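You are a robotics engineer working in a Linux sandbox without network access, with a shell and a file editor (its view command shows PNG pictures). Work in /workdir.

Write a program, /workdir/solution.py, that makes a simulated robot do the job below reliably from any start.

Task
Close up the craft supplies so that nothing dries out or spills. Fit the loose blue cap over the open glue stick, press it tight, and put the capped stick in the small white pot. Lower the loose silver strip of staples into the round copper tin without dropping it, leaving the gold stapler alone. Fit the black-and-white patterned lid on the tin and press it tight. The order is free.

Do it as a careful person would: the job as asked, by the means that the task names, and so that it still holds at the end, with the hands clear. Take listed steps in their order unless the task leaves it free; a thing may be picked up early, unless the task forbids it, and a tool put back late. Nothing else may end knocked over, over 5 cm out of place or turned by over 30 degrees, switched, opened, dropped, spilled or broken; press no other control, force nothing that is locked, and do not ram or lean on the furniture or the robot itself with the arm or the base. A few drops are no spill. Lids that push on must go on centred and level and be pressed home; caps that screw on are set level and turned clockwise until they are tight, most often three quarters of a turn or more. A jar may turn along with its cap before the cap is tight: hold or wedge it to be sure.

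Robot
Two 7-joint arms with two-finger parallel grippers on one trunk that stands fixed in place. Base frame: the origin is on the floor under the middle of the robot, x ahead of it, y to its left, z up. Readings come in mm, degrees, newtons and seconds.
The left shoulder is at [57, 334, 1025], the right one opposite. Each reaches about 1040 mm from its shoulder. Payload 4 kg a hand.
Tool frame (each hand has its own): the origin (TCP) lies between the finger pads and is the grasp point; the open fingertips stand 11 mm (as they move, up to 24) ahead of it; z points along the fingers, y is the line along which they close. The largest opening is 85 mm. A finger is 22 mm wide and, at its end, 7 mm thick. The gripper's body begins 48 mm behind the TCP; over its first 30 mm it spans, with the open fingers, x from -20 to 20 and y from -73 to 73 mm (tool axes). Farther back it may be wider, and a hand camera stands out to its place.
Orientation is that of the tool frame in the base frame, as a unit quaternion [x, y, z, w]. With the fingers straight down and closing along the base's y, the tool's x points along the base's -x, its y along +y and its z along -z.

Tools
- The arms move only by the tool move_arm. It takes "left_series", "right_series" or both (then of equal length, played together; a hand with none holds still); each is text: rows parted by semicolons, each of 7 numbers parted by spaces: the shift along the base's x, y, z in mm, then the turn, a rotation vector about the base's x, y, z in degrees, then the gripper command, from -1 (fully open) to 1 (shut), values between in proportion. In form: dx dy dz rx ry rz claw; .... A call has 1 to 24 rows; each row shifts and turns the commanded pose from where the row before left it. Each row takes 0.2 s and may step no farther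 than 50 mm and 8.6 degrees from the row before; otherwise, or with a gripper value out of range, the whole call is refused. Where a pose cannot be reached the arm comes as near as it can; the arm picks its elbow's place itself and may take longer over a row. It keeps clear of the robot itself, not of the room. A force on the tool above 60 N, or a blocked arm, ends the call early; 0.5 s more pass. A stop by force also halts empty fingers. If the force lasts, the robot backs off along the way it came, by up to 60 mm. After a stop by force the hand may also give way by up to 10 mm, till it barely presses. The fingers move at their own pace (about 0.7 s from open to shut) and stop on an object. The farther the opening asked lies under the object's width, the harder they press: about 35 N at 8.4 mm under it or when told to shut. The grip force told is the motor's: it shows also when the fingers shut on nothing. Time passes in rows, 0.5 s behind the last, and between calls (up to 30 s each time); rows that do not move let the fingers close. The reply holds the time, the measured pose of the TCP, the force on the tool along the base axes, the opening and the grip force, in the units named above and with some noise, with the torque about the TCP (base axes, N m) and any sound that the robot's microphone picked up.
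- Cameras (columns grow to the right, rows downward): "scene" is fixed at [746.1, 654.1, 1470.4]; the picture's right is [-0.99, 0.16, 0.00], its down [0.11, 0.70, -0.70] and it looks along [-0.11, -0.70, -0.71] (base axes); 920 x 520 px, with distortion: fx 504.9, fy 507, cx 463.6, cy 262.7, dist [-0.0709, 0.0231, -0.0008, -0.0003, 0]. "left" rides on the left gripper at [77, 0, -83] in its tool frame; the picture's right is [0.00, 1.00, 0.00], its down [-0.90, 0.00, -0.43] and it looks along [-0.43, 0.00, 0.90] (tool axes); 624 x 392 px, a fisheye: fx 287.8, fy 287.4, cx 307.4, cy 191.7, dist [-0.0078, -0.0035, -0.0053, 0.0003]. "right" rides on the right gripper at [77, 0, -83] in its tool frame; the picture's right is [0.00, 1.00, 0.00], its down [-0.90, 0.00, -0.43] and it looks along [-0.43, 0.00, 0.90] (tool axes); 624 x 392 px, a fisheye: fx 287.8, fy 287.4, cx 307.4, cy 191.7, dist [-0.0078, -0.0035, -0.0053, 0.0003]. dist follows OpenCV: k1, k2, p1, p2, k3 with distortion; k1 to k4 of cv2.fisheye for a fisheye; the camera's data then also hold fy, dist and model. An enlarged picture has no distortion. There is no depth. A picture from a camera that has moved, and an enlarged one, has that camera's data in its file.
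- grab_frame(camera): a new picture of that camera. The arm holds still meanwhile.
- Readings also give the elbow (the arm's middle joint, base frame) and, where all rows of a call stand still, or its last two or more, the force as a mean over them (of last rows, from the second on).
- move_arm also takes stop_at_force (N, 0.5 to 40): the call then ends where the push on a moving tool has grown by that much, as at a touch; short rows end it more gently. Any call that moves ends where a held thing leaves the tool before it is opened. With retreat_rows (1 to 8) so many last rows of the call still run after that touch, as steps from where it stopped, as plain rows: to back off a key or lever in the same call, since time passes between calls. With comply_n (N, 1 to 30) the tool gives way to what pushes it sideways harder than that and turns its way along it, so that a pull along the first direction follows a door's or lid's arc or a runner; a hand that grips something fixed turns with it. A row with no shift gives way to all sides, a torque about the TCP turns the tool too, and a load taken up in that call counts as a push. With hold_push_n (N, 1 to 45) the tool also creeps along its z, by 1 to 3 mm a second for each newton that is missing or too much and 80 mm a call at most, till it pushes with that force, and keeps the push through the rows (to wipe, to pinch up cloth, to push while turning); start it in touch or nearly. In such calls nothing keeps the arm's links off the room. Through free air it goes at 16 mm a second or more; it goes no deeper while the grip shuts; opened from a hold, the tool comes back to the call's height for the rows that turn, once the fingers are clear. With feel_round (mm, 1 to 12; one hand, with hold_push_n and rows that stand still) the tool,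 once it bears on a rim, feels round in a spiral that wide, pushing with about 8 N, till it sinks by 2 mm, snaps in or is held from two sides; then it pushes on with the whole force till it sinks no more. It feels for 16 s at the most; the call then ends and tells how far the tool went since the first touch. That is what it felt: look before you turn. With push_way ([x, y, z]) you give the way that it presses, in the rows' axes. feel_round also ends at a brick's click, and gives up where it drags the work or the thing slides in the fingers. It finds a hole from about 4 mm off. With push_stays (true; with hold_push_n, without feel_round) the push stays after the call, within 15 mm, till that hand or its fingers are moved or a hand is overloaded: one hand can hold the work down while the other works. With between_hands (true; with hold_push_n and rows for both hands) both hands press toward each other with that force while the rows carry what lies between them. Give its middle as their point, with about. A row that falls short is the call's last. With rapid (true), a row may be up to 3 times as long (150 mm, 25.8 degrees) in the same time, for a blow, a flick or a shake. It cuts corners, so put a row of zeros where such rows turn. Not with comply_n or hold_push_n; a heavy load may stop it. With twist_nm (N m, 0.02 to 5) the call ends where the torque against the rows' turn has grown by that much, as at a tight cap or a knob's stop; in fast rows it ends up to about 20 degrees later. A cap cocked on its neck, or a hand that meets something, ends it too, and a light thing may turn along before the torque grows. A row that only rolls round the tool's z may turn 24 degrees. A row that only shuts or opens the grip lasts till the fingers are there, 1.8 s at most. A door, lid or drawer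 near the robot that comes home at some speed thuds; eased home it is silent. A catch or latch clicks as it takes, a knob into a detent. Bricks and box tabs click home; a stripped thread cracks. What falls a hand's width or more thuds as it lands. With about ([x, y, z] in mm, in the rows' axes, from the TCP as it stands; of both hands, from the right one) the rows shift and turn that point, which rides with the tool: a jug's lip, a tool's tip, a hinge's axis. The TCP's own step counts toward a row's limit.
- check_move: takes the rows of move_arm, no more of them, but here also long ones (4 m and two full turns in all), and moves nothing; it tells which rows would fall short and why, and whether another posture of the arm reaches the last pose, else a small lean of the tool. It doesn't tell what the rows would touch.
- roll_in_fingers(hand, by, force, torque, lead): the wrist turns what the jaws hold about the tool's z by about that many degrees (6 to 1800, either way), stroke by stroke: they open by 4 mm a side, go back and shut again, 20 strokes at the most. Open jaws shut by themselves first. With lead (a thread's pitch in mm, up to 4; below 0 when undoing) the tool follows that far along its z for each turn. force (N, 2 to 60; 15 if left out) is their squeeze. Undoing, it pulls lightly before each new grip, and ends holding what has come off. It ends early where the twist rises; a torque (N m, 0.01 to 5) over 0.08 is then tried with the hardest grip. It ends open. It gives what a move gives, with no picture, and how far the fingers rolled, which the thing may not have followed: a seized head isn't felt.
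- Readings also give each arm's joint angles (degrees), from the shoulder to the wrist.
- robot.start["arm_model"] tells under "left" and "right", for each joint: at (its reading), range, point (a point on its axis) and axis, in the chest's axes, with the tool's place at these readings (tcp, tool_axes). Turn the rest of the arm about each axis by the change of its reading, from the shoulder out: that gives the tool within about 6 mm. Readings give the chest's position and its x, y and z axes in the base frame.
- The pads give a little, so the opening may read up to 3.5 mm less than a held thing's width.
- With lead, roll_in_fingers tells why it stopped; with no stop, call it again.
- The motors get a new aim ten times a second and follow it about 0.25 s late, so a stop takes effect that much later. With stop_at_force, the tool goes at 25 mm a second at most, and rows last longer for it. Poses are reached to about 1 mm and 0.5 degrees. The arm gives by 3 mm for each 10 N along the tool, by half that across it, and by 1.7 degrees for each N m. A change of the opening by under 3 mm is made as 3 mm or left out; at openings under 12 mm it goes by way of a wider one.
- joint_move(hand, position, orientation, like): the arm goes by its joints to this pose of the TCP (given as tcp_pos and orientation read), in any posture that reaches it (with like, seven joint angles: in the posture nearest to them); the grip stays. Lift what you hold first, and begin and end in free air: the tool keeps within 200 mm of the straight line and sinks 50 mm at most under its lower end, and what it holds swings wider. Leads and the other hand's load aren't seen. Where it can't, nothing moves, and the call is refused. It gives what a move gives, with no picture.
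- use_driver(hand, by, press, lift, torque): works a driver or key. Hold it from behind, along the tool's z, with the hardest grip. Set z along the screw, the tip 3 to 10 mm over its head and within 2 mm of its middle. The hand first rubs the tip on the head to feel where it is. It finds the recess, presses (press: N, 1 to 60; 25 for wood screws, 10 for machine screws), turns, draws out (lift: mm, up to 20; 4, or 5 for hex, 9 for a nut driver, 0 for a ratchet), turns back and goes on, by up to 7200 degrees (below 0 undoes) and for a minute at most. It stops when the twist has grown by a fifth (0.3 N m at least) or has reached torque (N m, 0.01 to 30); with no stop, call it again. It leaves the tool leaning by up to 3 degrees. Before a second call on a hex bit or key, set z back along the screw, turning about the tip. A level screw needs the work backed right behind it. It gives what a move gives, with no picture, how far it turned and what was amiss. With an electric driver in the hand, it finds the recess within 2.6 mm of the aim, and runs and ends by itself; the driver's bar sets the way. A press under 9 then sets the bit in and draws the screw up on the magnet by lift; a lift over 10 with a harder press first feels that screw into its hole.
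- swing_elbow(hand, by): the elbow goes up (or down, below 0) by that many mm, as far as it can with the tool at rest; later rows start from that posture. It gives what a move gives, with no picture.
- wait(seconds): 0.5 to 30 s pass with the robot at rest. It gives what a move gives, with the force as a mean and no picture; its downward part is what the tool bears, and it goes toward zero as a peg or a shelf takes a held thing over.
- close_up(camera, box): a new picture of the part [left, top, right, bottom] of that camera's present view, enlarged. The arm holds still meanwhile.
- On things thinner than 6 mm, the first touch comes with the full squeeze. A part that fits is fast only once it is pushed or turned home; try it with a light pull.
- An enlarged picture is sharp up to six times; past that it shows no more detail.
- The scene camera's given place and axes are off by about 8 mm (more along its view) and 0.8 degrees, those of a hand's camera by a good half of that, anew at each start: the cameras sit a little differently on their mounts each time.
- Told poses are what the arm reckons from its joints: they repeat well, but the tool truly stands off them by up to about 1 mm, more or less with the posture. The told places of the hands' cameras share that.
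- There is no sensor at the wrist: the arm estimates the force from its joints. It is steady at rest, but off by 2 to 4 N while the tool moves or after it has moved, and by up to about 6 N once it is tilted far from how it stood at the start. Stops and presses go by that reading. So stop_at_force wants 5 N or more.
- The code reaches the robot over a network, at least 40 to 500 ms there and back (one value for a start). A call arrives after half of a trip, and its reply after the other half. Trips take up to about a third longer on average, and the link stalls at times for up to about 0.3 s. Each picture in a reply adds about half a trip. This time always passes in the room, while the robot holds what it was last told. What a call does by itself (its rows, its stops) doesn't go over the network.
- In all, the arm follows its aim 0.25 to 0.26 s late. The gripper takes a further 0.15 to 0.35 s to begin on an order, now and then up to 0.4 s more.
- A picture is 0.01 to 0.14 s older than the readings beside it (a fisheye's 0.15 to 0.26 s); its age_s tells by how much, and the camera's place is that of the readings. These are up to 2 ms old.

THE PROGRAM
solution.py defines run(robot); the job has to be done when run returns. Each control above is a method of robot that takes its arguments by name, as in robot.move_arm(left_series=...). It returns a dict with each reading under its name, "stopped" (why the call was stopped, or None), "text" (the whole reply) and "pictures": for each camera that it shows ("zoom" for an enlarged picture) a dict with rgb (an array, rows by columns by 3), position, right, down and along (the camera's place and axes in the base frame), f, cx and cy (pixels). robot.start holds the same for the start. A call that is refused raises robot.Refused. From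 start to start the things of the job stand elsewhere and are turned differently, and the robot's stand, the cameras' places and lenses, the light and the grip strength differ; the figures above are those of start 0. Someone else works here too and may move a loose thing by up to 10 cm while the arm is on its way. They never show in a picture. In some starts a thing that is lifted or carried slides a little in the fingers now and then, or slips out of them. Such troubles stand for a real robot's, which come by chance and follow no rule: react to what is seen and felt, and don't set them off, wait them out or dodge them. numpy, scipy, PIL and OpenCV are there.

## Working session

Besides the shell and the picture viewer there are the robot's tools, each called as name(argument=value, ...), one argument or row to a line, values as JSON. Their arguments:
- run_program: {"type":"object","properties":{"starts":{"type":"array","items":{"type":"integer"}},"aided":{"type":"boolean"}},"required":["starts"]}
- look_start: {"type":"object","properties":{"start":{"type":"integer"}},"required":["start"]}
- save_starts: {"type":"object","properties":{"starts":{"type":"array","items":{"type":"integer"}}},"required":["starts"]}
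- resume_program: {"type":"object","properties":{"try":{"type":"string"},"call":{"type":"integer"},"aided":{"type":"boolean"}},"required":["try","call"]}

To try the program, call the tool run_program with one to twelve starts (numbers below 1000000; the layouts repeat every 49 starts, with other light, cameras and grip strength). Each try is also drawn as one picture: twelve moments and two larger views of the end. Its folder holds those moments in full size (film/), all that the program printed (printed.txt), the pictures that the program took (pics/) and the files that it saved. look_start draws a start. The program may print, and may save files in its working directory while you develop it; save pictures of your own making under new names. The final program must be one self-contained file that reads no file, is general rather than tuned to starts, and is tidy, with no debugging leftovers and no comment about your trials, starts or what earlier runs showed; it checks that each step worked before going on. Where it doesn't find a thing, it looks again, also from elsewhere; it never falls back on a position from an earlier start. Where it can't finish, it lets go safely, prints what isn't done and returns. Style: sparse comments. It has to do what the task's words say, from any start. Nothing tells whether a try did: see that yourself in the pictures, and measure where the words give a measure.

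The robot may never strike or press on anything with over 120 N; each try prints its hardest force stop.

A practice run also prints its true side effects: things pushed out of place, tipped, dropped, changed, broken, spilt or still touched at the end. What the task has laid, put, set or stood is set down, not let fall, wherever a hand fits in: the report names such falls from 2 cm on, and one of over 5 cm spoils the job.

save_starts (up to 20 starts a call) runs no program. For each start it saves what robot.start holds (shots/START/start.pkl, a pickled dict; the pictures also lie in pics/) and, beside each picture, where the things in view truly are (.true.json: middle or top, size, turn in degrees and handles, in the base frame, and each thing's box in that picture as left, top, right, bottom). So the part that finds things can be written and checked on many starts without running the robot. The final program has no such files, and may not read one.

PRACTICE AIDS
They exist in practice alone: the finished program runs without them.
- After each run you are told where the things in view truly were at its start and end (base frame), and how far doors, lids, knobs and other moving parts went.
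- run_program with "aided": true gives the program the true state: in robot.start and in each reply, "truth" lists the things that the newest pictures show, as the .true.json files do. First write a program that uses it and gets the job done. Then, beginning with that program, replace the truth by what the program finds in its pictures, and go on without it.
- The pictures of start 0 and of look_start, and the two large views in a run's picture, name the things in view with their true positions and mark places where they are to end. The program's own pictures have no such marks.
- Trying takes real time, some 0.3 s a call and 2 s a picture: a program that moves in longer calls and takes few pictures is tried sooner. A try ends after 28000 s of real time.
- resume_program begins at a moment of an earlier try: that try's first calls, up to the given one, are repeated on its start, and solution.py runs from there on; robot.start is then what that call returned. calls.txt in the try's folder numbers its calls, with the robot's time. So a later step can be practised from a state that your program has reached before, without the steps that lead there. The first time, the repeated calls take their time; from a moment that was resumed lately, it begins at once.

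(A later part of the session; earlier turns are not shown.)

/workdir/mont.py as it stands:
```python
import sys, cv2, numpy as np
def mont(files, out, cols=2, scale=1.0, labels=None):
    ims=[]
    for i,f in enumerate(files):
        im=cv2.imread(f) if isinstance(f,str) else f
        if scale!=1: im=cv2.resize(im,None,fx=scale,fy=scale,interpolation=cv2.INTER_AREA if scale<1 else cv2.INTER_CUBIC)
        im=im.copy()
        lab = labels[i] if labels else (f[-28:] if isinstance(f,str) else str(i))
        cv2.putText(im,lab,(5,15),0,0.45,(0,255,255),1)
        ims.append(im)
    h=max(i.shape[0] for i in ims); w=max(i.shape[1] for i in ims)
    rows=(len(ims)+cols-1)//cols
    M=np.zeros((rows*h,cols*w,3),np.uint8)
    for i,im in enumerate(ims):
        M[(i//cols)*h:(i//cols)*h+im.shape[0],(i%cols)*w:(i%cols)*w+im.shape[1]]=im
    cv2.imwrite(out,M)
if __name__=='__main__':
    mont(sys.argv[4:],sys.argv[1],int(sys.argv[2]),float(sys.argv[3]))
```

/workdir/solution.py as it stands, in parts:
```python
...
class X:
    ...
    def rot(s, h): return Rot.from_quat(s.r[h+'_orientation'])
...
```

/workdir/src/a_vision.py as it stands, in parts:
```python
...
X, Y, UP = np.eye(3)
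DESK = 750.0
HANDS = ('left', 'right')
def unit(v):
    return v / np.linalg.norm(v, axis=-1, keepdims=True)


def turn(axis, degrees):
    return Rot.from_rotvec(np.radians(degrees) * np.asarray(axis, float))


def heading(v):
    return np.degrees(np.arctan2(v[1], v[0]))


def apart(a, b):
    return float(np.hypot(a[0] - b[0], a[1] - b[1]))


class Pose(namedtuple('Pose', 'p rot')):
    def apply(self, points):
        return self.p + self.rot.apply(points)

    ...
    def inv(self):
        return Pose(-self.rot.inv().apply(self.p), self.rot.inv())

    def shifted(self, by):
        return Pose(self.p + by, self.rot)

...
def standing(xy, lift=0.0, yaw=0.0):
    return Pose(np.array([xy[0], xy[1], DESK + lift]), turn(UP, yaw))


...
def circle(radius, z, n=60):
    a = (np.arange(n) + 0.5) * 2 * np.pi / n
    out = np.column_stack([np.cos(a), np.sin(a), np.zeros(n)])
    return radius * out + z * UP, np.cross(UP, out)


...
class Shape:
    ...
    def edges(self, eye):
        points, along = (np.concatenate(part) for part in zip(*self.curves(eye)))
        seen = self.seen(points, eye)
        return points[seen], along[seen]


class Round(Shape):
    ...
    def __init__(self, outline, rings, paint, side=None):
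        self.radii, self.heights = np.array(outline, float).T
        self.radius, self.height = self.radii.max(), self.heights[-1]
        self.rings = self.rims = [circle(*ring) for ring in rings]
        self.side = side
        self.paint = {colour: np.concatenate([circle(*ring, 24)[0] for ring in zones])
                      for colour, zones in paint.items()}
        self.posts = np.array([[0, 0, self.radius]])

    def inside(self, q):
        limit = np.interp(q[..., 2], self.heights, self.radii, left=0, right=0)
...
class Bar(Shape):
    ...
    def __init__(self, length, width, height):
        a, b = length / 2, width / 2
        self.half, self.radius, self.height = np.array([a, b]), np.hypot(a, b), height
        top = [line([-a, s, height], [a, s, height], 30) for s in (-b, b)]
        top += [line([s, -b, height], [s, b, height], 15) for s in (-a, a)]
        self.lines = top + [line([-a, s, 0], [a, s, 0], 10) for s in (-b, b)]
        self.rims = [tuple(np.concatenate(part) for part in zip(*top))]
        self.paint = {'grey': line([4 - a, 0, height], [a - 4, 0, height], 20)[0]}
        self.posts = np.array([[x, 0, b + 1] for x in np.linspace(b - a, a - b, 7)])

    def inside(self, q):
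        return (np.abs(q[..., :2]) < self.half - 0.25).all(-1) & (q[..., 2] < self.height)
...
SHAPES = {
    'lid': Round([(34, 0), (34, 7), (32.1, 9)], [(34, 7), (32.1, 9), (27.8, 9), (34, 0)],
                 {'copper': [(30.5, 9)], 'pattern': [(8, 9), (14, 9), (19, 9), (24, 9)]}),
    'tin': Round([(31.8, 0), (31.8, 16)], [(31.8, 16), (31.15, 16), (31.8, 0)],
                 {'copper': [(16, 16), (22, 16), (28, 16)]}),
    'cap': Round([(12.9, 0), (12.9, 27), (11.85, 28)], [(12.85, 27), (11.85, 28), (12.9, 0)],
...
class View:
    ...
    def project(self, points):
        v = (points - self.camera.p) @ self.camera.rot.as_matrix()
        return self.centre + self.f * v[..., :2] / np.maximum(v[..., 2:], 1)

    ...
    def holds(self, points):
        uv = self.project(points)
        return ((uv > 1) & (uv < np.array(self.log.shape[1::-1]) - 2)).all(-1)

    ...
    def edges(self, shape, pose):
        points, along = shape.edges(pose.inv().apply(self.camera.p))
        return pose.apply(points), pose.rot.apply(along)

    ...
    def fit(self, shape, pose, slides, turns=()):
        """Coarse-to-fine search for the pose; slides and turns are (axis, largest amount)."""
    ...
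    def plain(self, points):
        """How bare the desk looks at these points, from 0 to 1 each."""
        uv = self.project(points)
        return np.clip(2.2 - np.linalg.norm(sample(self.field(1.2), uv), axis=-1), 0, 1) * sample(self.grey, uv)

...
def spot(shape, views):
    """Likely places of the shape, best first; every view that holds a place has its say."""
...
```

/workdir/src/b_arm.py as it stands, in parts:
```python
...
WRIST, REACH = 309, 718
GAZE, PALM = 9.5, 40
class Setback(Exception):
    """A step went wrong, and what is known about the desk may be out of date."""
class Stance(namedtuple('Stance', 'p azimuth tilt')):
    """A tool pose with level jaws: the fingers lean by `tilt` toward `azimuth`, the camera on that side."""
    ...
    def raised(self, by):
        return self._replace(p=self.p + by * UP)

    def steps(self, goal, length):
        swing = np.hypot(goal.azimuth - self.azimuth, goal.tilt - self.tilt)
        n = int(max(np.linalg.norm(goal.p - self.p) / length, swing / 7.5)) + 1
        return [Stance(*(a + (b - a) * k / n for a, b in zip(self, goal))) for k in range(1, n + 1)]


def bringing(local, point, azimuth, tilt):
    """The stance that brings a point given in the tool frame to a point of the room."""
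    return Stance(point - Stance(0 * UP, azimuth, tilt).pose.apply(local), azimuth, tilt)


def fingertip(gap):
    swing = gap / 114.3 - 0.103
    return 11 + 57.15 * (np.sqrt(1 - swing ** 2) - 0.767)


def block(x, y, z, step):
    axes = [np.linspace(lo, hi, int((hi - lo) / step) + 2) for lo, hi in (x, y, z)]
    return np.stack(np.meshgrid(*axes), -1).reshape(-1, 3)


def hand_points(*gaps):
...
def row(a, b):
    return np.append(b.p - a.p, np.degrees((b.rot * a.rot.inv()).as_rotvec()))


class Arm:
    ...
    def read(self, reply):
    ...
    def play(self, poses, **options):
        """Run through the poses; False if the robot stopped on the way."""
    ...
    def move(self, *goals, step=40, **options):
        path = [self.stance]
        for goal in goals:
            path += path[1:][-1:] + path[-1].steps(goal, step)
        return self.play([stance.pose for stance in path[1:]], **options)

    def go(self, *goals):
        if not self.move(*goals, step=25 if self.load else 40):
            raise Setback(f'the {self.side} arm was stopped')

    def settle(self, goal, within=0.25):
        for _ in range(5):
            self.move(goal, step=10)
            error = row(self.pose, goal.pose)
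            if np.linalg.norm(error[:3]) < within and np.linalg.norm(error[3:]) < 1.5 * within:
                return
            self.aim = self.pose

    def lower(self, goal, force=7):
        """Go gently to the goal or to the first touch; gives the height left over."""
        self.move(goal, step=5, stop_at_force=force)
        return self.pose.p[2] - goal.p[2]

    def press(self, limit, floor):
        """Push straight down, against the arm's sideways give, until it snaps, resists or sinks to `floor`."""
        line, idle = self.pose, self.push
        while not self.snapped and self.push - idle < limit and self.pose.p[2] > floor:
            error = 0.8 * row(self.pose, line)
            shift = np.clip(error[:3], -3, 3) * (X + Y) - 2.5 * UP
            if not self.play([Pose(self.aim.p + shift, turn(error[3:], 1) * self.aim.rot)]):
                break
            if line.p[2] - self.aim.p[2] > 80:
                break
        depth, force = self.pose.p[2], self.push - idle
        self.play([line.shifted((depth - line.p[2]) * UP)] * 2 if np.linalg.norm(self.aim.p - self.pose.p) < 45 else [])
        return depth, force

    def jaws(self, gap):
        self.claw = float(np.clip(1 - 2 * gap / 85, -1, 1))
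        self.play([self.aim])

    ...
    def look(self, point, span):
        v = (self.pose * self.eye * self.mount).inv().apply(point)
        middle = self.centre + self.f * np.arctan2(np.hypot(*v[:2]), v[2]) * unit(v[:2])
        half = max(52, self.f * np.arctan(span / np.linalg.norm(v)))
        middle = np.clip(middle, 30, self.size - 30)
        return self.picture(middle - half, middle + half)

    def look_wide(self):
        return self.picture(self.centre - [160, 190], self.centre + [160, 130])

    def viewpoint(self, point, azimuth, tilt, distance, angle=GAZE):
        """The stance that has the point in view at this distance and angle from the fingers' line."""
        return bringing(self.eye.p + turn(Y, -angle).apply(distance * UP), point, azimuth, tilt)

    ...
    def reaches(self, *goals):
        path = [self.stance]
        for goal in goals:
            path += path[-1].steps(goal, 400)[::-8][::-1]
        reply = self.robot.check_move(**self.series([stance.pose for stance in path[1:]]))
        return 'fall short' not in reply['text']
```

```bash
cd /workdir && python3 - <<'E'
s=open('src/b_arm.py').read()
a=s.index("    def press("); b=s.index("    def jaws(")
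s=s[:a]+'''    def press(self, limit, floor):
        """Push straight down, undoing the arm's sideways give, until it snaps, resists or sinks to `floor`."""
        line, rest, idle = self.pose, self.stance, self.push
        self.snapped = False
        while not self.snapped and self.push - idle < limit and self.pose.p[2] > floor:
            error = 0.8 * row(self.pose, line)
            shift = np.clip(error[:3], -3, 3) * (X + Y) - 2.5 * UP
            if line.p[2] - self.aim.p[2] > 80 or not self.play([Pose(self.aim.p + shift, turn(error[3:], 1) * self.aim.rot)]):
                break
            log('  press', row(line, self.pose), self.push - idle, self.gap, self.snapped)  #dbg
        sunk = line.p[2] - self.pose.p[2]
        self.move(rest.raised(-sunk), step=10)
        return self.snapped

'''+s[b:]
open('src/b_arm.py','w').write(s)
s=open('src/a_vision.py').read()
s=s.replace("""        self.posts = np.array([[0, 0, self.radius]])
""","""        self.posts = np.array([[0, 0, self.radius]])
        self.body = np.concatenate([circle(self.radius, z, 16)[0] for z in np.linspace(0, self.height, 6)])
""")
s=s.replace("""        self.posts = np.array([[x, 0, b + 1] for x in np.linspace(b - a, a - b, 7)])
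""","""        self.posts = np.array([[x, 0, b + 1] for x in np.linspace(b - a, a - b, 7)])
        self.body = np.concatenate([points for points, _ in self.lines[4:]])
""")
open('src/a_vision.py','w').write(s)
E
cat > src/c_job.py <<'E'


# ---------------------------------------------------------------- the job

Grip = namedtuple('Grip', 'width height spare squeeze')
Load = namedtuple('Load', 'name width local')
Plan = namedtuple('Plan', 'cost arm stance width')

GRIPS = {'cap': Grip(26.5, 10, 22, 9), 'capped': Grip(26.5, 75, 22, 9),
         'lid': Grip(68, 1.5, 17, 9), 'staples': Grip(12, 1, 16, 5)}
SEATS = {'cap': ('stick', 65), 'capped': ('pot', 4), 'staples': ('tin', 1), 'lid': ('tin', 8.5)}
COVERS = ('cap', 'lid')
TILTS = range(-25, 56, 5)


def grasp(point, azimuth, tilt, width):
    """The stance whose pads, shut to this width, have their lowest part at the point."""
    inset = np.sign(tilt) * np.clip(1.6 / np.tan(np.radians(max(abs(tilt), 1))), 2, 11)
    corner = np.array([-11 * np.sign(tilt), 0, fingertip(width)])
    return bringing(corner, point - turn(UP, azimuth).apply(inset * X), azimuth, tilt)


def upright(local, point, azimuth):
    """The stance that stands a held thing on the point."""
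    up = local.rot.apply(UP)
    return bringing(local.p, point, azimuth, np.degrees(np.arctan2(up[0], -up[2])))


def clearance(points, posts):
    x, y, radius, top, hollow = posts.T
    aside = np.hypot(points[:, :1] - x, points[:, 1:2] - y) - radius
    aside = np.maximum(aside, np.where(hollow, -aside - 1, 0))
    return np.hypot(np.maximum(aside, 0), np.maximum(points[:, 2:] - top, 0)).min(initial=999)


class Job:
    def __init__(self, robot):
        self.robot = robot
        self.arms = [Arm(robot, side) for side in HANDS]
        self.where, self.views, self.failed = {}, [], []
        self.loose = ['lid', 'tin', 'cap', 'stick', 'pot', 'staples']

    # ---- getting about

    def posts(self, without=(), hollow=None):
        rows = [[*pose.apply([x, y, 0])[:2], r, pose.p[2] + SHAPES[name].height, name == hollow]
                for name, pose in self.where.items() if name not in without for x, y, r in SHAPES[name].posts]
        return np.array(rows, float).reshape(-1, 5)

    def outline(self, arm):
        points = hand_points(max(arm.gap, 0))
        if arm.load:
            points = np.concatenate([points, arm.load.local.apply(SHAPES[arm.load.name].body)])
        return points

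    def room(self, stance, points, posts):
        points = stance.pose.apply(points)
        return min(clearance(points, posts), points[:, 2].min() - DESK)

    def travel(self, arm, goal):
        """Up, across at the lowest height that clears everything, and down."""
        start, points, posts = arm.stance, self.outline(arm), self.posts()
        lowest = DESK + (150 if not arm.load and apart(start.p, goal.p) > 150 else 0)
        for height in np.arange(max(lowest, min(start.p[2], goal.p[2])), DESK + 260, 10):
            a, b = (s.raised(max(0, height - s.p[2])) for s in (start, goal))
            if all(self.room(s, points, posts) > 18 for s in [a] + a.steps(b, 20)):
                break
        arm.go(*[s for s, end in ((a, start), (b, goal)) if s.p[2] > end.p[2]], goal)

    def park(self, arm):
        home = Stance(np.array([450, 420 * np.sign(arm.shoulder[1]), DESK + 300]), 0, 20)
        if np.linalg.norm(arm.aim.p - home.p) > 20:
            self.travel(arm, home)
            arm.jaws(85)

    def use(self, arm):
        for other in self.arms:
            if other is not arm:
                self.park(other)

    # ---- finding things

    def survey(self):
        """Look over the whole desk; where a thing is missed, look again from other places."""
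        for x, shift in ((595, 0), (540, 130), (640, -130)):
            self.views = []
            for arm, ys in zip(self.arms, ((490, 230), (-290, -30))):
                self.use(arm)
                for y in ys:
                    self.travel(arm, Stance(np.array([x, y + shift, DESK + 320]), 0, 30))
                    self.views.append(arm.look_wide())
            missing = [name for name in self.loose if not self.place_from(self.views, name)]
            if not missing:
                return
        raise Setback(f'cannot find: {", ".join(missing)}')

    def place_from(self, views, name, near=None):
        places = [s for s in spot(SHAPES[name], views)
                  if s.score > 0.3 and (near is None or apart(s.pose.p, near) < 140)]
        log('spot', name, [(round(float(s.score), 2), s.pose.p[:2].round()) for s in places[:2]], off(name, places[0].pose.p) if places else None)  #dbg
        if places:
            self.where[name] = standing(places[0].pose.p, 0, heading(places[0].pose.rot.apply(X)))
        return bool(places)

    def approach(self, arm, name, azimuth, tilt, nearest=160, angle=GAZE):
        """Bring the hand's camera as near to the thing as is safe."""
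        top = self.where[name].p + SHAPES[name].height * UP
        points, posts = self.outline(arm), self.posts()
        for distance in range(nearest, 400, 10):
            stance = arm.viewpoint(top, azimuth, tilt, distance, angle)
            if self.room(stance, points, posts) > 20:
                break
        self.travel(arm, stance)

    def sight(self, arm, name, play=14):
        shape, pose = SHAPES[name], self.where[name]
        view = arm.look(pose.p + 0.8 * shape.height * UP, shape.radius + play + 8)
        ray = unit(pose.p + shape.height * UP - view.camera.p)
        turns = [(UP, 8)] if len(shape.yaws) > 1 else []
        found = view.fit(shape, pose, [(X, play), (Y, play), (ray, 3 + play / 2)], turns)
        log('see', name, arm.side, round(found.score, 2), found.pose.p, off(name, found.pose.p), draw(view, shape, found, name))  #dbg
        if found.score < 0.45:
            raise Setback(f'the {name} is not where it was')
        return view, found.pose

    def see(self, arm, name, play=14):
        """Measure where the thing stands, using its known height; gives how far off it was."""
        view, pose = self.sight(arm, name, play)
        before, ray = self.where[name], pose.p + SHAPES[name].height * UP - view.camera.p
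        self.where[name] = pose.shifted(ray * (before.p[2] - pose.p[2]) / ray[2])
        return apart(before.p, self.where[name].p)

    def calibrate(self, arm):
        """Find how the camera sits on the hand, from views of one thing from several sides."""
        name = min(COVERS, key=lambda n: apart(self.where[n].p, arm.shoulder))
        height, outward = SHAPES[name].height, arm.outward(self.where[name].p)
        self.use(arm)
        told, local = [], []
        for swing, tilt, distance, angle in ((0, 25, 270, GAZE), (45, 30, 160, GAZE), (40, 30, 160, PALM),
                                             (0, 45, 160, PALM), (-45, 30, 160, GAZE), (-40, 30, 250, PALM)):
            top = self.where[name].p + height * UP
            if arm.stretch(arm.viewpoint(top, outward + swing, tilt, distance + 40, angle)) > REACH:
                swing, tilt = swing / 2, tilt + 12
            self.approach(arm, name, outward + swing, tilt, distance, angle)
            view, pose = self.sight(arm, name)
            told.append(view.told)
            local.append(view.camera.inv().apply(pose.p + height * UP))

        def misfit(v):
            mount = Pose(v[:3], turn(v[3:6], 1))
            errors = [(t * mount).apply(q) - [v[6], v[7], DESK + height] for t, q in zip(told, local)]
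            return np.append(np.divide(errors, [0.2, 0.2, 0.5]), v[:6] / [3, 3, 3, 0.3, 0.3, 0.3])

        best = least_squares(misfit, [0] * 6 + list(self.where[name].p[:2]))
        log('calib', arm.side, best.x, np.abs(best.fun[:-6]).reshape(-1, 3).max(0) * [.2, .2, .5])  #dbg
        if np.abs(best.fun[:-6]).max() > 4:
            raise Setback(f'the views of the {name} disagree')
        arm.mount = Pose(best.x[:3], turn(best.x[3:6], 1))

    # ---- choosing how to take and put

    def effort(self, arm, stance, points, posts):
        stretch = max(arm.stretch(stance), arm.stretch(stance.raised(80)))
        swing = abs(stance.azimuth - arm.outward(stance.p))
        if stretch > REACH or swing > 105 or abs(stance.tilt) > 58:
            return np.inf
        room = clearance(stance.pose.apply(points), posts)
        if room < 3:
            return np.inf
        repeats = sum(side == arm.side and apart(s.p, stance.p) < 40
                      and np.hypot(s.azimuth - stance.azimuth, 2 * (s.tilt - stance.tilt)) < 22
                      for side, s in self.failed)
        return (max(0, stretch - 680) / 12 + (swing / 45) ** 2 + ((stance.tilt - 23) / 15) ** 2
                + (max(0, 18 - room) / 5) ** 2 + 6 * repeats)

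    def ways_to_put(self, arm, load, point, onto):
        points = hand_points(load.width, min(85, load.width + 10))
        posts = self.posts([load.name] + [onto] * (load.name in COVERS), onto)
        stances = [upright(load.local, point, arm.outward(point) + swing) for swing in range(-90, 91, 15)]
        plans = [Plan(self.effort(arm, s, points, posts), arm, s, load.width) for s in stances]
        return sorted((p for p in plans if p.cost < np.inf), key=lambda p: p.cost)

    def ways_to_take(self, arm, name, widths):
        pose, grip, posts = self.where[name], GRIPS[name], self.posts([name])
        for width in widths:
            azimuths = arm.outward(pose.p) + np.arange(-90, 91, 15)
            if name == 'staples':
                along = heading(pose.rot.apply(X)) + 90 * (width != grip.width)
                azimuths = along % 180 - np.array([0, 180])
            points = hand_points(width, min(85, width + grip.spare))
            for tilt, azimuth in itertools.product(TILTS, azimuths):
                stance = grasp(pose.p + grip.height * UP, azimuth, tilt, width)
                cost = self.effort(arm, stance, points, posts)
                if cost < np.inf:
                    yield Plan(cost, arm, stance, width)

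    def choose(self, arms, name, point, onto):
        """The easiest grasp from which the same hand can also put the thing on the point."""
        widths = [GRIPS[name].width] + [50] * (name == 'staples' and onto is None)
        plans = []
        for arm in arms:
            onward = {}
            for plan in self.ways_to_take(arm, name, widths):
                key = plan.stance.tilt, plan.width
                if key not in onward:
                    load = Load(name, plan.width, plan.stance.pose.inv() * self.where[name])
                    onward[key] = self.ways_to_put(arm, load, point, onto)[:1]
                plans += [(plan.cost + put.cost + 4 * (plan.width == 50), plan, put) for put in onward[key]]
        for cost, plan, put in sorted(plans, key=lambda p: p[0])[:12]:
            log('plan', name, plan.arm.side, cost, plan.stance, plan.width, put.stance)  #dbg
            if plan.arm.reaches(plan.stance.raised(80), plan.stance, plan.stance.raised(80),
                                put.stance.raised(80), put.stance):
                return plan
        return None

    def seat(self, name):
        onto, lift = SEATS[name]
        return self.where[onto].p + lift * UP, onto

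    def free_spot(self, near):
        """The nearest bare place on the desk, among the things and well clear of each."""
        xs, ys = np.array([pose.p[:2] for pose in self.where.values()]).T
        spots = block((xs.min() + 10, max(xs.max(), xs.min() + 120)), (-300, 300), (DESK, DESK), 20)
        disc, posts = np.concatenate([circle(r, 0, 16)[0] for r in (10, 25, 40)]), self.posts()
        for point in sorted(spots, key=lambda p: apart(p, near)):
            bare = [view.plain(point + disc).mean() for view in self.views if view.holds(point + disc).all()]
            if clearance(point[None], posts) > 65 and max(bare, default=0) > 0.9:
                return point
        raise Setback('there is no free place on the desk')

    # ---- handling

    def take(self, name, point, onto):
        """Pick the thing up; gives the arm, or None where no hand can bring it to the point."""
        plan = self.choose(self.arms, name, point, onto)
        if not plan:
            return None
        arm, grip = plan.arm, GRIPS[name]
        self.use(arm)
        self.failed.append((arm.side, plan.stance))
        self.approach(arm, name, plan.stance.azimuth, plan.stance.tilt)
        self.see(arm, name)
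        self.failed.pop()
        plan = self.choose([arm], name, point, onto)
        if not plan:
            raise Setback(f'the {name} is out of reach')
        self.failed.append((arm.side, plan.stance))
        self.travel(arm, plan.stance.raised(SHAPES[name].height - grip.height + 20))
        before = self.where[name].p
        self.see(arm, name, 5)
        stance = plan.stance._replace(p=plan.stance.p + self.where[name].p - before)
        arm.jaws(plan.width + grip.spare)
        arm.settle(stance.raised(SHAPES[name].height - grip.height + 8), 1)
        if arm.lower(stance) > 2:
            raise Setback(f'something is in the way beside the {name}')
        arm.settle(stance, 0.5)
        arm.jaws(plan.width - grip.squeeze)
        log('grasp', name, arm.gap, arm.pose.p - stance.p)  #dbg
        if abs(arm.gap - plan.width + 1) > 3:
            raise Setback(f'the fingers missed the {name}')
        self.failed.pop()
        arm.load = Load(name, plan.width, arm.pose.inv() * self.where.pop(name))
        arm.move(stance.raised(20), step=8)
        return arm

    def check_load(self, arm):
        """Measure how the held thing now sits between the fingers."""
        name, shape = arm.load.name, SHAPES[arm.load.name]
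        view = arm.look((arm.pose * arm.load.local).apply(0.8 * shape.height * UP), shape.radius + 16)
        pose, jaws = arm.pose * arm.load.local, arm.pose.rot.apply(Y)
        ray = unit(pose.apply(shape.height * UP) - view.camera.p)
        found = view.fit(shape, pose, [(jaws, 1.5), (unit(np.cross(jaws, ray)), 9), (ray, 8)], [(jaws, 12)])
        log('held', name, round(found.score, 2), row(pose, found.pose), off(name, found.pose.p), draw(view, shape, found, 'held'))  #dbg
        if found.score > 0.35:
            arm.load = arm.load._replace(local=arm.pose.inv() * found.pose)

    def best_put(self, arm, point, onto):
        for plan in self.ways_to_put(arm, arm.load, point, onto)[:6]:
            if arm.reaches(plan.stance.raised(80), plan.stance):
                return plan.stance
        raise Setback(f'the {arm.load.name} cannot be put there')

    def find_seat(self, arm):
        """Look past the load at the thing that takes it; if that has moved, look around for it."""
        name = arm.load.name
        onto = SEATS[name][0]
        for swing in (0, 40, -40, None):
            stance = self.best_put(arm, *self.seat(name))
            self.approach(arm, onto, stance.azimuth, stance.tilt, 130)
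            try:
                return self.see(arm, onto)
            except Setback:
                if swing is None:
                    raise
            self.approach(arm, onto, arm.outward(self.where[onto].p) + swing, stance.tilt, 300, GAZE + 3)
            self.place_from([arm.look_wide()], onto, self.where[onto].p)

    def line_up(self, arm):
        """Hold the load true above its seat; gives the stance that has it home."""
        name = arm.load.name
        onto, lift = SEATS[name]
        above = SHAPES[onto].height - lift
        self.find_seat(arm)
        stance = self.best_put(arm, *self.seat(name))
        self.travel(arm, stance.raised(above + 14))
        self.check_load(arm)
        stance = upright(arm.load.local, self.seat(name)[0], stance.azimuth)
        arm.settle(stance.raised(above + 3), 0.25 if name in COVERS else 0.8)
        log('lined', name, row(stance.raised(above + 3).pose, arm.pose))  #dbg
        if AIDED: self.check_load(arm); log('   seat', off(onto, self.where[onto].p))  #dbg
        return stance

    def let_go(self, arm):
        load, arm.load = arm.load, None
        pose = arm.pose * load.local
        self.where[load.name] = Pose(pose.p, turn(UP, heading(pose.rot.apply(X))))
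        arm.jaws(load.width + 10)
        arm.move(arm.stance.raised(SHAPES[load.name].height - GRIPS[load.name].height + 25), step=12)
        arm.jaws(85)

    def set_down(self, arm, stance):
        """Lower the load until it bears, and let go if that is at the right height."""
        left = arm.lower(stance.raised(-12), 6) - 12
        log('down', arm.load.name, left, arm.stopped is not None)  #dbg
        if abs(left) > 4:
            raise Setback(f'the {arm.load.name} did not come to rest where it should')
        self.let_go(arm)

    def set_aside(self, arm, point):
        ways = self.ways_to_put(arm, arm.load, point, None)
        if not ways:
            raise Setback(f'the {arm.load.name} cannot be put down')
        if arm.load.name == 'staples':
            ways.sort(key=lambda w: w.cost + 12 * (w.stance.pose * arm.load.local).rot.apply(X)[1] ** 2)
        self.travel(arm, ways[0].stance.raised(15))
        name = arm.load.name
        self.set_down(arm, ways[0].stance)
        self.where[name] = self.where[name].shifted((DESK - self.where[name].p[2]) * UP)

    def fetch(self, name):
        arm = self.take(name, *self.seat(name))
        if not arm:
            point = self.free_spot(np.array([600, 0.2 * self.seat(name)[0][1]]))
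            arm = self.take(name, point, None)
            if arm:
                self.set_aside(arm, point)
                arm = self.take(name, *self.seat(name))
        if not arm:
            raise Setback(f'the {name} is out of reach')
        return arm

    def fit_cover(self, name):
        arm = self.fetch(name)
        home = self.line_up(arm)
        left = arm.lower(home.raised(1))
        log('lowered', name, left, arm.push, arm.stopped is not None)  #dbg
        if AIDED: self.check_load(arm)  #dbg
        if left > 4:
            raise Setback(f'the {name} caught on the rim')
        tight = arm.press(45, home.p[2] - 4)
        self.let_go(arm)
        log('pressed', name, tight, self.where[name].p)  #dbg
        return arm, tight

    # ---- the steps

    def cap_stick(self):
        arm, tight = self.fit_cover('cap')
        self.where['capped'] = standing(self.where.pop('cap').p)
        del self.where['stick']
        self.loose = [n for n in self.loose if n not in ('cap', 'stick')] + ['capped']

    def pot_stick(self):
        arm = self.fetch('capped')
        self.set_down(arm, self.line_up(arm))
        self.approach(arm, 'capped', *arm.stance[1:])
        self.see(arm, 'capped', 20)
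        self.loose.remove('capped')

    def tin_staples(self):
        arm = self.fetch('staples')
        self.set_down(arm, self.line_up(arm))
        self.approach(arm, 'staples', *arm.stance[1:])
        self.see(arm, 'staples', 6)
        del self.where['staples']
        self.loose.remove('staples')

    def close_tin(self):
        arm, tight = self.fit_cover('lid')
        self.approach(arm, 'lid', *arm.stance[1:])
        self.see(arm, 'lid', 6)

    def prepare(self):
        for arm in self.arms:
            arm.go(arm.stance._replace(p=np.array([480, 300 * np.sign(arm.shoulder[1]), DESK + 330])))
        for arm in self.arms:
            arm.go(arm.stance._replace(azimuth=0))
        self.survey()
        for arm in self.arms:
            self.calibrate(arm)
        self.survey()


def run(robot):
    robot = spy(robot)  #dbg
    job = Job(robot)
    job.prepare()
    for step in (job.cap_stick, job.pot_stick, job.tin_staples, job.close_tin):
        log('=====', step.__name__)  #dbg
        step()
    for arm in job.arms:
        job.park(arm)
E
cat > src/z_dbg.py <<'E'


# dev helpers
import time as _time
np.set_printoptions(precision=2, suppress=True, linewidth=220)
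AIDED, TRUTH, _S = False, {}, {'n': 0, 'clock': 0, 'calls': 0}
_NAMES = {'lid': 'patterned tin lid', 'tin': 'round copper tin', 'cap': 'glue cap', 'stick': 'glue stick',
          'capped': 'glue cap', 'pot': 'small white pot', 'staples': 'staple strip'}


def _fmt(a):
    if isinstance(a, Stance):
        return '<%s az%.0f t%.0f>' % (a.p.round(), a.azimuth, a.tilt)
    if isinstance(a, (float, np.floating)):
        return '%.2f' % a
    return str(a).replace('array', '')


def log(*a):
    with open('log.txt', 'a') as f:
        print('%d %.0fs' % (_S['calls'], _S['clock']), *[_fmt(x) for x in a if x is not None], file=f)


def off(name, p):
    t = TRUTH.get(_NAMES[name]) or (TRUTH.get('white cup') if name == 'pot' else None)
    if t:
        c = t.get('centre', t.get('top'))
        return 'err%s tilt%s z%s' % ((p[:2] - c[:2]).round(1), t.get('tilt'), t.get('foot_top_z'))


def draw(view, shape, found, tag):
    im = np.clip(np.exp(view.log) - 15, 0, 255).astype(np.uint8)[..., ::-1].copy()
    for uv in view.project(view.edges(shape, found.pose)[0]):
        cv2.circle(im, tuple(np.clip(uv, -999, 999).round().astype(int).tolist()), 1, (0, 0, 255), -1)
    name = 'v%03d_%s.jpg' % (_S['calls'], tag)
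    cv2.imwrite(name, im)


class spy:
    def __init__(self, robot):
        global AIDED
        self._robot, self.start, self.Refused = robot, robot.start, robot.Refused
        AIDED = 'truth' in robot.start

    def __getattr__(self, name):
        def call(**kw):
            _S['calls'] += 1
            r = getattr(self._robot, name)(**kw)
            _S['clock'] = r.get('clock', _S['clock'])
            if name == 'close_up':
                for t in r.get('truth') or []:
                    TRUTH[t['name']] = t
            if r.get('stopped') and 'as much as was asked' not in r['stopped']:
                log('   STOP', r['stopped'][:200])
            if name == 'check_move' and 'fall short' in r['text']:
                log('   SHORT', r['text'][:200])
            for l in r['text'].split('\n'):
                if l.startswith('heard'):
                    log('   ' + l)
            return r
        return call
E
cat > build.py <<'E'
import sys,re
s=''.join(open(f'src/{n}.py').read() for n in ('a_vision','b_arm','c_job'))
if 'final' in sys.argv:
    s=''.join(l for l in s.splitlines(True) if not l.rstrip().endswith('#dbg'))
else:
    s+=open('src/z_dbg.py').read()
open('solution.py','w').write(s)
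compile(s,'solution.py','exec'); print(len(s.splitlines()),'lines')
E
python3 build.py
```

```text
989 lines
```

run_program(
  starts=[0],
  aided=true,
)

```text
start 0: the program crashed; ended at 16 s after 6 calls; force stops 0; side effects: none; picture: runs/010_start0/film.png
truly, at the start (base frame, mm): glue stick middle [807.0, 57.0, 790.0], turned 172.0 degrees; white cup top [822.0, 153.0, 754.0], turned 167.0 degrees; staple strip middle [784.0, -3.0, 753.0], turned 85.0 degrees; copper tin top [907.0, 279.0, 751.0], turned 64.0 degrees; round copper tin middle [907.0, 279.0, 758.0], turned 64.0 degrees; patterned tin lid middle [710.0, 261.0, 754.0], turned -90.0 degrees
truly, at the end (base frame, mm): glue stick middle [807.0, 57.0, 790.0], turned 172.0 degrees; white cup top [822.0, 153.0, 754.0], turned 167.0 degrees; staple strip middle [784.0, -3.0, 753.0], turned 85.0 degrees; copper tin top [907.0, 279.0, 751.0], turned 64.0 degrees; round copper tin middle [907.0, 279.0, 758.0], turned 64.0 degrees; patterned tin lid middle [710.0, 261.0, 754.0], turned -90.0 degrees
Traceback (most recent call last):
  File "solution.py", line 923, in run
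    job.prepare()
    ~~~~~~~~~~~^^
  File "solution.py", line 914, in prepare
    self.survey()
    ~~~~~~~~~~~^^
  File "solution.py", line 604, in survey
    self.use(arm)
    ~~~~~~~~^^^^^
  File "solution.py", line 595, in use
    self.park(other)
    ~~~~~~~~~^^^^^^^
  File "solution.py", line 589, in park
    self.travel(arm, home)
    ~~~~~~~~~~~^^^^^^^^^^^
  File "solution.py", line 584, in travel
    arm.go(*[s for s, end in ((a, start), (b, goal)) if s.p[2] > end.p[2]], goal)
                               ^
UnboundLocalError: cannot access local variable 'a' where it is not associated with a value
```

```bash
cd /workdir && python3 - <<'E'
s=open('src/c_job.py').read()
s=s.replace("for height in np.arange(max(lowest, min(start.p[2], goal.p[2])), DESK + 260, 10):","for height in max(lowest, min(start.p[2], goal.p[2])) + np.arange(0, 220, 10):")
open('src/c_job.py','w').write(s)
E
python3 build.py
```

```text
989 lines
```

run_program(
  starts=[0],
  aided=true,
)

```text
start 0: the program crashed; ended at 175 s after 114 calls; force stops 0; side effects: glue stick/cap is still touched; picture: runs/011_start0/film.png
truly, at the start (base frame, mm): glue stick middle [807.0, 57.0, 790.0], turned 172.0 degrees; white cup top [822.0, 153.0, 754.0], turned 167.0 degrees; staple strip middle [784.0, -3.0, 753.0], turned 85.0 degrees; copper tin top [907.0, 279.0, 751.0], turned 64.0 degrees; round copper tin middle [907.0, 279.0, 758.0], turned 64.0 degrees; patterned tin lid middle [710.0, 261.0, 754.0], turned -90.0 degrees
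truly, at the end (base frame, mm): glue stick middle [807.0, 57.0, 790.0], turned 172.0 degrees; white cup top [822.0, 153.0, 754.0], turned 167.0 degrees; staple strip middle [784.0, -3.0, 753.0], turned 85.0 degrees; copper tin top [907.0, 279.0, 751.0], turned 64.0 degrees; round copper tin middle [907.0, 279.0, 758.0], turned 64.0 degrees; glue cap middle [809.0, 58.0, 846.0], turned -70.0 degrees; small white pot middle [822.0, 153.0, 785.0], turned 167.0 degrees; patterned tin lid middle [710.0, 261.0, 754.0], turned -90.0 degrees; curl of backing paper middle [1016.0, 162.0, 753.0], its own corners [[1045.0, 172.0, 750.0], [997.0, 135.0, 750.0], [997.0, 135.0, 756.0], [1045.0, 172.0, 756.0]], 77% lying open; bead page marker middle [1042.0, 79.0, 755.0], turned to 0.4 degrees (shut -100.0, open 100.0); bead page marker middle [1043.0, 62.0, 755.0], turned to 0.4 degrees (shut -100.0, open 100.0); wide script tape roll middle [1025.0, -151.0, 770.0], turned -121.0 degrees; small kraft tape roll middle [1060.0, -124.0, 756.0], turned -168.0 degrees; torn length of washi tape middle [1124.0, 106.0, 767.0], its own corners [[1131.0, 136.0, 755.0], [1149.0, 115.0, 755.0], [1148.0, 115.0, 778.0], [1131.0, 136.0, 778.0]], 19% lying open; vintage label tape roll middle [1126.0, 108.0, 767.0], turned -88.0 degrees; double-sided tape roll middle [988.0, -238.0, 754.0], turned 177.0 degrees
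truly, parts that move: bead page marker turns from -100 (shut) to 100 (open) degrees: 0.4 at the start, 0.4 to 0.4 on the way, 0.4 at the end; bead page marker turns from -100 (shut) to 100 (open) degrees: 0.4 at the start, 0.4 to 0.4 on the way, 0.4 at the end
Traceback (most recent call last):
  File "solution.py", line 926, in run
    step()
    ~~~~^^
  File "solution.py", line 884, in cap_stick
    arm, tight = self.fit_cover('cap')
                 ~~~~~~~~~~~~~~^^^^^^^
  File "solution.py", line 875, in fit_cover
    raise Setback(f'the {name} caught on the rim')
<run_path>.Setback: the cap caught on the rim
```

```bash
cd /workdir && cat $(ls -d runs/*|tail -1)/log.txt | cut -c1-220
```

```text
22 39s spot lid [(0.95, ([707., 261.]))] err[-3.5 -0. ] tilt0 z[750.0, 759.0]
22 39s spot tin [(0.74, ([905., 276.]))] err[-1.8 -2.7] tilt0 z[750.0, 766.0]
22 39s spot cap [(0.73, ([ 831., -184.])), (0.5, ([632., 600.]))] err[0.5 5.9] tilt0 z[750.0, 778.0]
22 39s spot stick [(0.58, ([802.,  56.]))] err[-5.2 -0.8] tilt0 z[750.0, 831.0]
22 39s spot pot [(0.96, ([819., 158.])), (0.65, ([805., 144.]))] err[-3.2  5.1] tilt0 z[750.0, 820.0]
22 39s spot staples [(0.76, ([775.,  -6.])), (0.42, ([ 467., -511.]))] err[-9.4 -3. ] tilt0 z[750.0, 756.0]
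27 58s see lid left 0.96 [706.96 256.8  749.74] err[-3.  -4.2] tilt0 z[750.0, 759.0]
30 62s see lid left 0.97 [710.28 255.62 749.76] err[ 0.3 -5.4] tilt0 z[750.0, 759.0]
33 65s see lid left 0.94 [710.15 254.91 750.37] err[ 0.1 -6.1] tilt0 z[750.0, 759.0]
36 69s see lid left 0.91 [707.06 256.07 749.56] err[-2.9 -4.9] tilt0 z[750.0, 759.0]
39 73s see lid left 0.95 [705.54 259.39 750.24] err[-4.5 -1.6] tilt0 z[750.0, 759.0]
42 76s see lid left 0.94 [704.59 259.38 750.32] err[-5.4 -1.6] tilt0 z[750.0, 759.0]
42 76s calib left [ -4.05  -1.82   0.3    0.25   0.02   0.33 709.95 259.96] [0.3  0.27 0.33]
47 86s see cap right 0.99 [ 826.29 -187.99  751.92] err[-3.7  2. ] tilt0 z[750.0, 778.0]
50 90s see cap right 0.98 [ 825.41 -190.89  752.74] err[-4.6 -0.9] tilt0 z[750.0, 778.0]
53 93s see cap right 0.99 [ 825.72 -191.29  752.81] err[-4.3 -1.3] tilt0 z[750.0, 778.0]
56 97s see cap right 0.99 [ 824.89 -188.97  751.7 ] err[-5.1  1. ] tilt0 z[750.0, 778.0]
59 101s see cap right 0.99 [ 828.67 -186.42  752.9 ] err[-1.3  3.6] tilt0 z[750.0, 778.0]
62 104s see cap right 1.00 [ 826.85 -186.82  752.24] err[-3.1  3.2] tilt0 z[750.0, 778.0]
62 104s calib right [   2.56   -2.38    2.87    0.14   -0.1     0.41  829.18 -190.1 ] [0.49 0.24 0.8 ]
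78 126s spot lid [(0.96, ([708., 260.]))] err[-2.1 -1. ] tilt0 z[750.0, 759.0]
78 126s spot tin [(0.77, ([910., 278.]))] err[ 3.2 -0.5] tilt0 z[750.0, 766.0]
78 126s spot cap [(0.73, ([ 834., -188.])), (0.56, ([636., 607.]))] err[4.4 2.5] tilt0 z[750.0, 778.0]
78 126s spot stick [(0.59, ([807.,  57.]))] err[-0.4  0.3] tilt0 z[750.0, 831.0]
78 126s spot pot [(0.93, ([823., 155.])), (0.64, ([809., 140.]))] err[1.4 2. ] tilt0 z[750.0, 820.0]
78 126s spot staples [(0.75, ([780.,  -9.])), (0.38, ([ 470., -511.]))] err[-4.  -5.9] tilt0 z[750.0, 756.0]
78 126s ===== cap_stick
78 126s plan cap right 1.28 <[ 828. -189.  786.] az10 t35> 26.50 <[800.  54. 851.] az27 t35>
82 142s see cap right 0.99 [ 829.42 -190.1   750.27] err[-0.6 -0.1] tilt0 z[750.0, 778.0]
82 142s plan cap right 1.28 <[ 823. -191.  786.] az10 t35> 26.50 <[800.  54. 851.] az27 t35>
86 145s see cap right 1.00 [ 829.03 -189.94  750.56] err[-1.   0.1] tilt0 z[750.0, 778.0]
95 156s grasp cap 26.40 [ 0.45 -0.02  0.36]
100 161s see stick right 0.86 [806.18  56.55 751.1 ] err[-0.8 -0.5] tilt0 z[750.0, 831.0]
104 165s held cap 0.97 [-4.72 -1.71  0.72 -5.07  9.86  0.02] err[-4.9 -2.7] tilt0 z[846.0, 874.0]
109 170s lined cap [ 0.18 -0.25  0.49  0.06 -0.15  0.29]
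111 172s held cap 0.98 [0.03 0.14 0.01 0.   0.   0.  ] err[-3.1 -1.2] tilt11 z[832.0, 865.0]
111 172s    seat err[-0.4 -0.2] tilt0 z[750.0, 831.0]
112 174s lowered cap 15.99 -1.60 True
114 175s held cap 0.98 [0.47 0.99 0.84 0.   0.   0.  ] err[-1.7 -0.6] tilt4 z[831.0, 862.0]
```

```bash
cd /workdir/runs/011_start0 && ls *.jpg | tr '\n' ' '; python3 ../../mont.py ../../tmp/m.png 3 0.9 v086_cap.jpg v100_stick.jpg v104_held.jpg v111_held.jpg v114_held.jpg v030_lid.jpg
```

```text
v027_lid.jpg v030_lid.jpg v033_lid.jpg v036_lid.jpg v039_lid.jpg v042_lid.jpg v047_cap.jpg v050_cap.jpg v053_cap.jpg v056_cap.jpg v059_cap.jpg v062_cap.jpg v082_cap.jpg v086_cap.jpg v100_stick.jpg v104_held.jpg v111_held.jpg v114_held.jpg 
```

View /workdir/tmp/m.png

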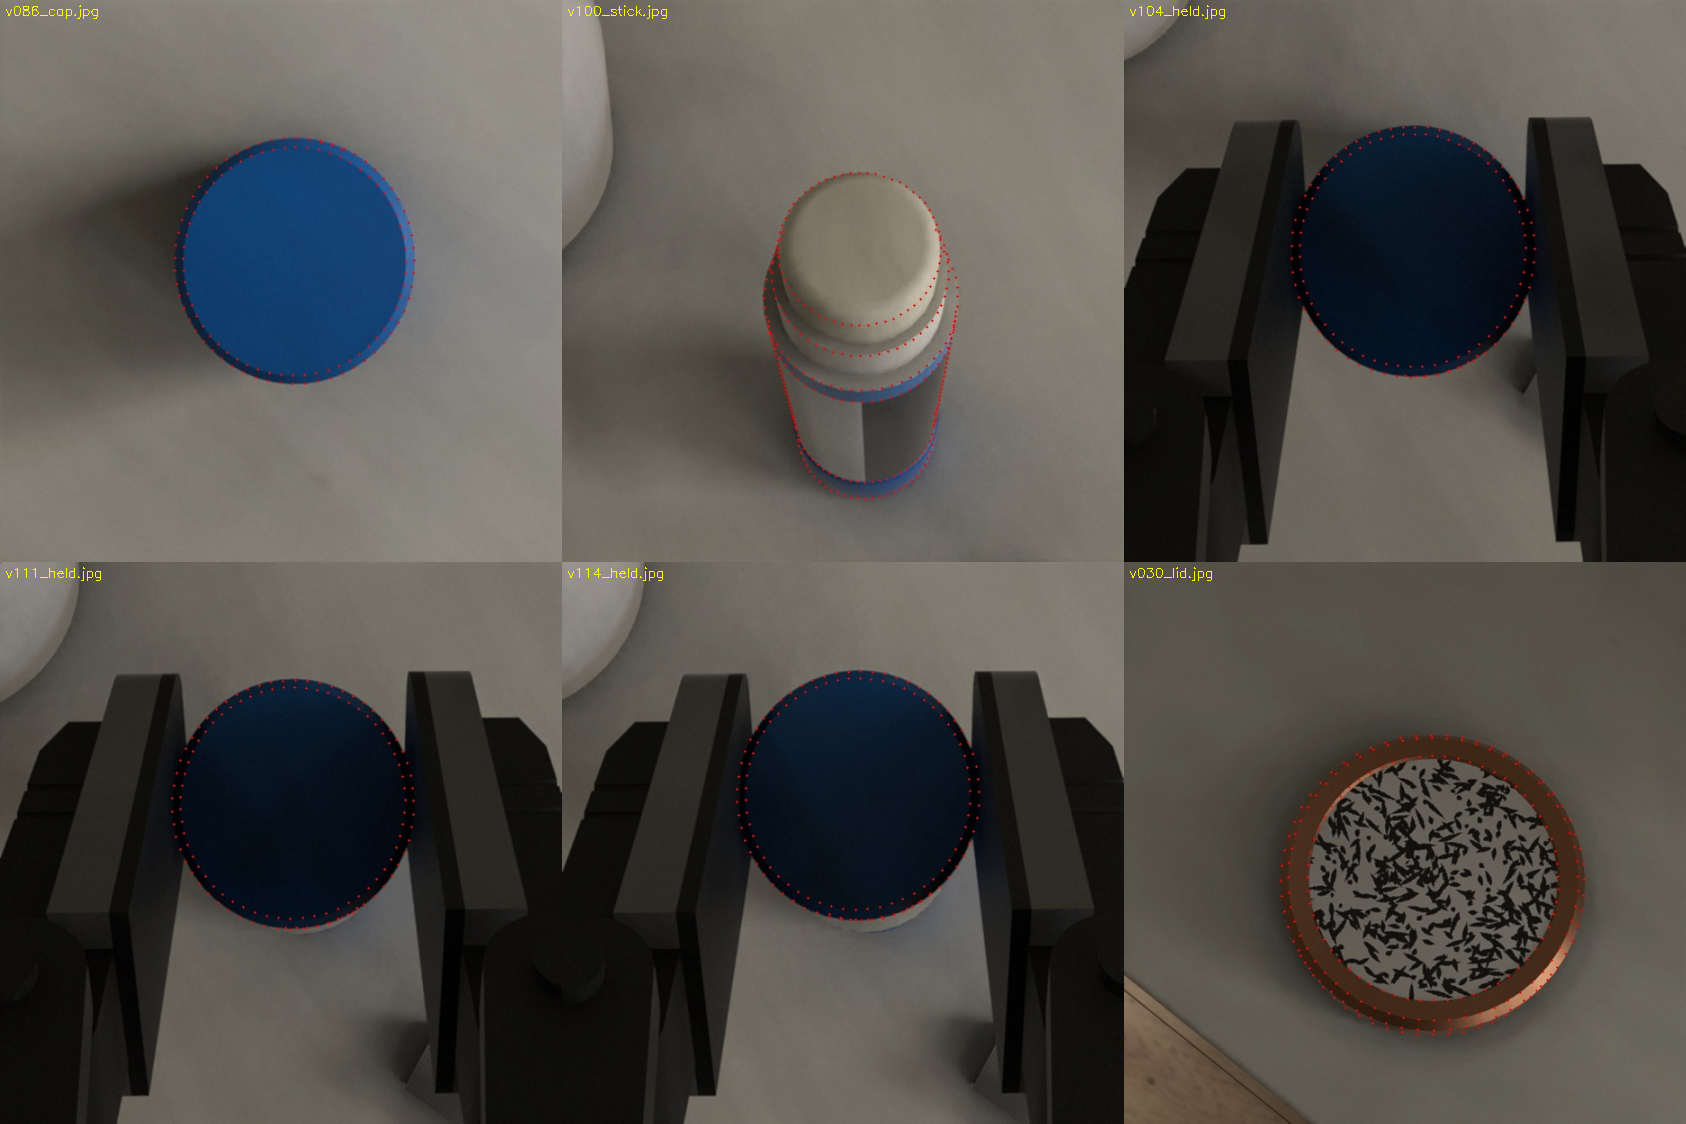

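```bash
cd /workdir && python3 - <<'E'
s=open('src/c_job.py').read()
s=s.replace("""        found = view.fit(shape, pose, [(jaws, 1.5), (unit(np.cross(jaws, ray)), 9), (ray, 8)], [(jaws, 12)])
""","""        found = view.fit(shape, pose, [(jaws, 1.5), (unit(np.cross(jaws, ray)), 9), (ray, 8)])
        f2 = view.fit(shape, found.pose, [(jaws, 0.5), (unit(np.cross(jaws, ray)), 2), (ray, 3)], [(jaws, 12)]); log('   pitch', round(f2.score, 2), arm.pose.rot.inv().apply(row(found.pose, f2.pose)[3:]), row(found.pose, f2.pose)[:3])  #dbg
""")
open('src/c_job.py','w').write(s)
E
python3 build.py
```

```text
990 lines
```

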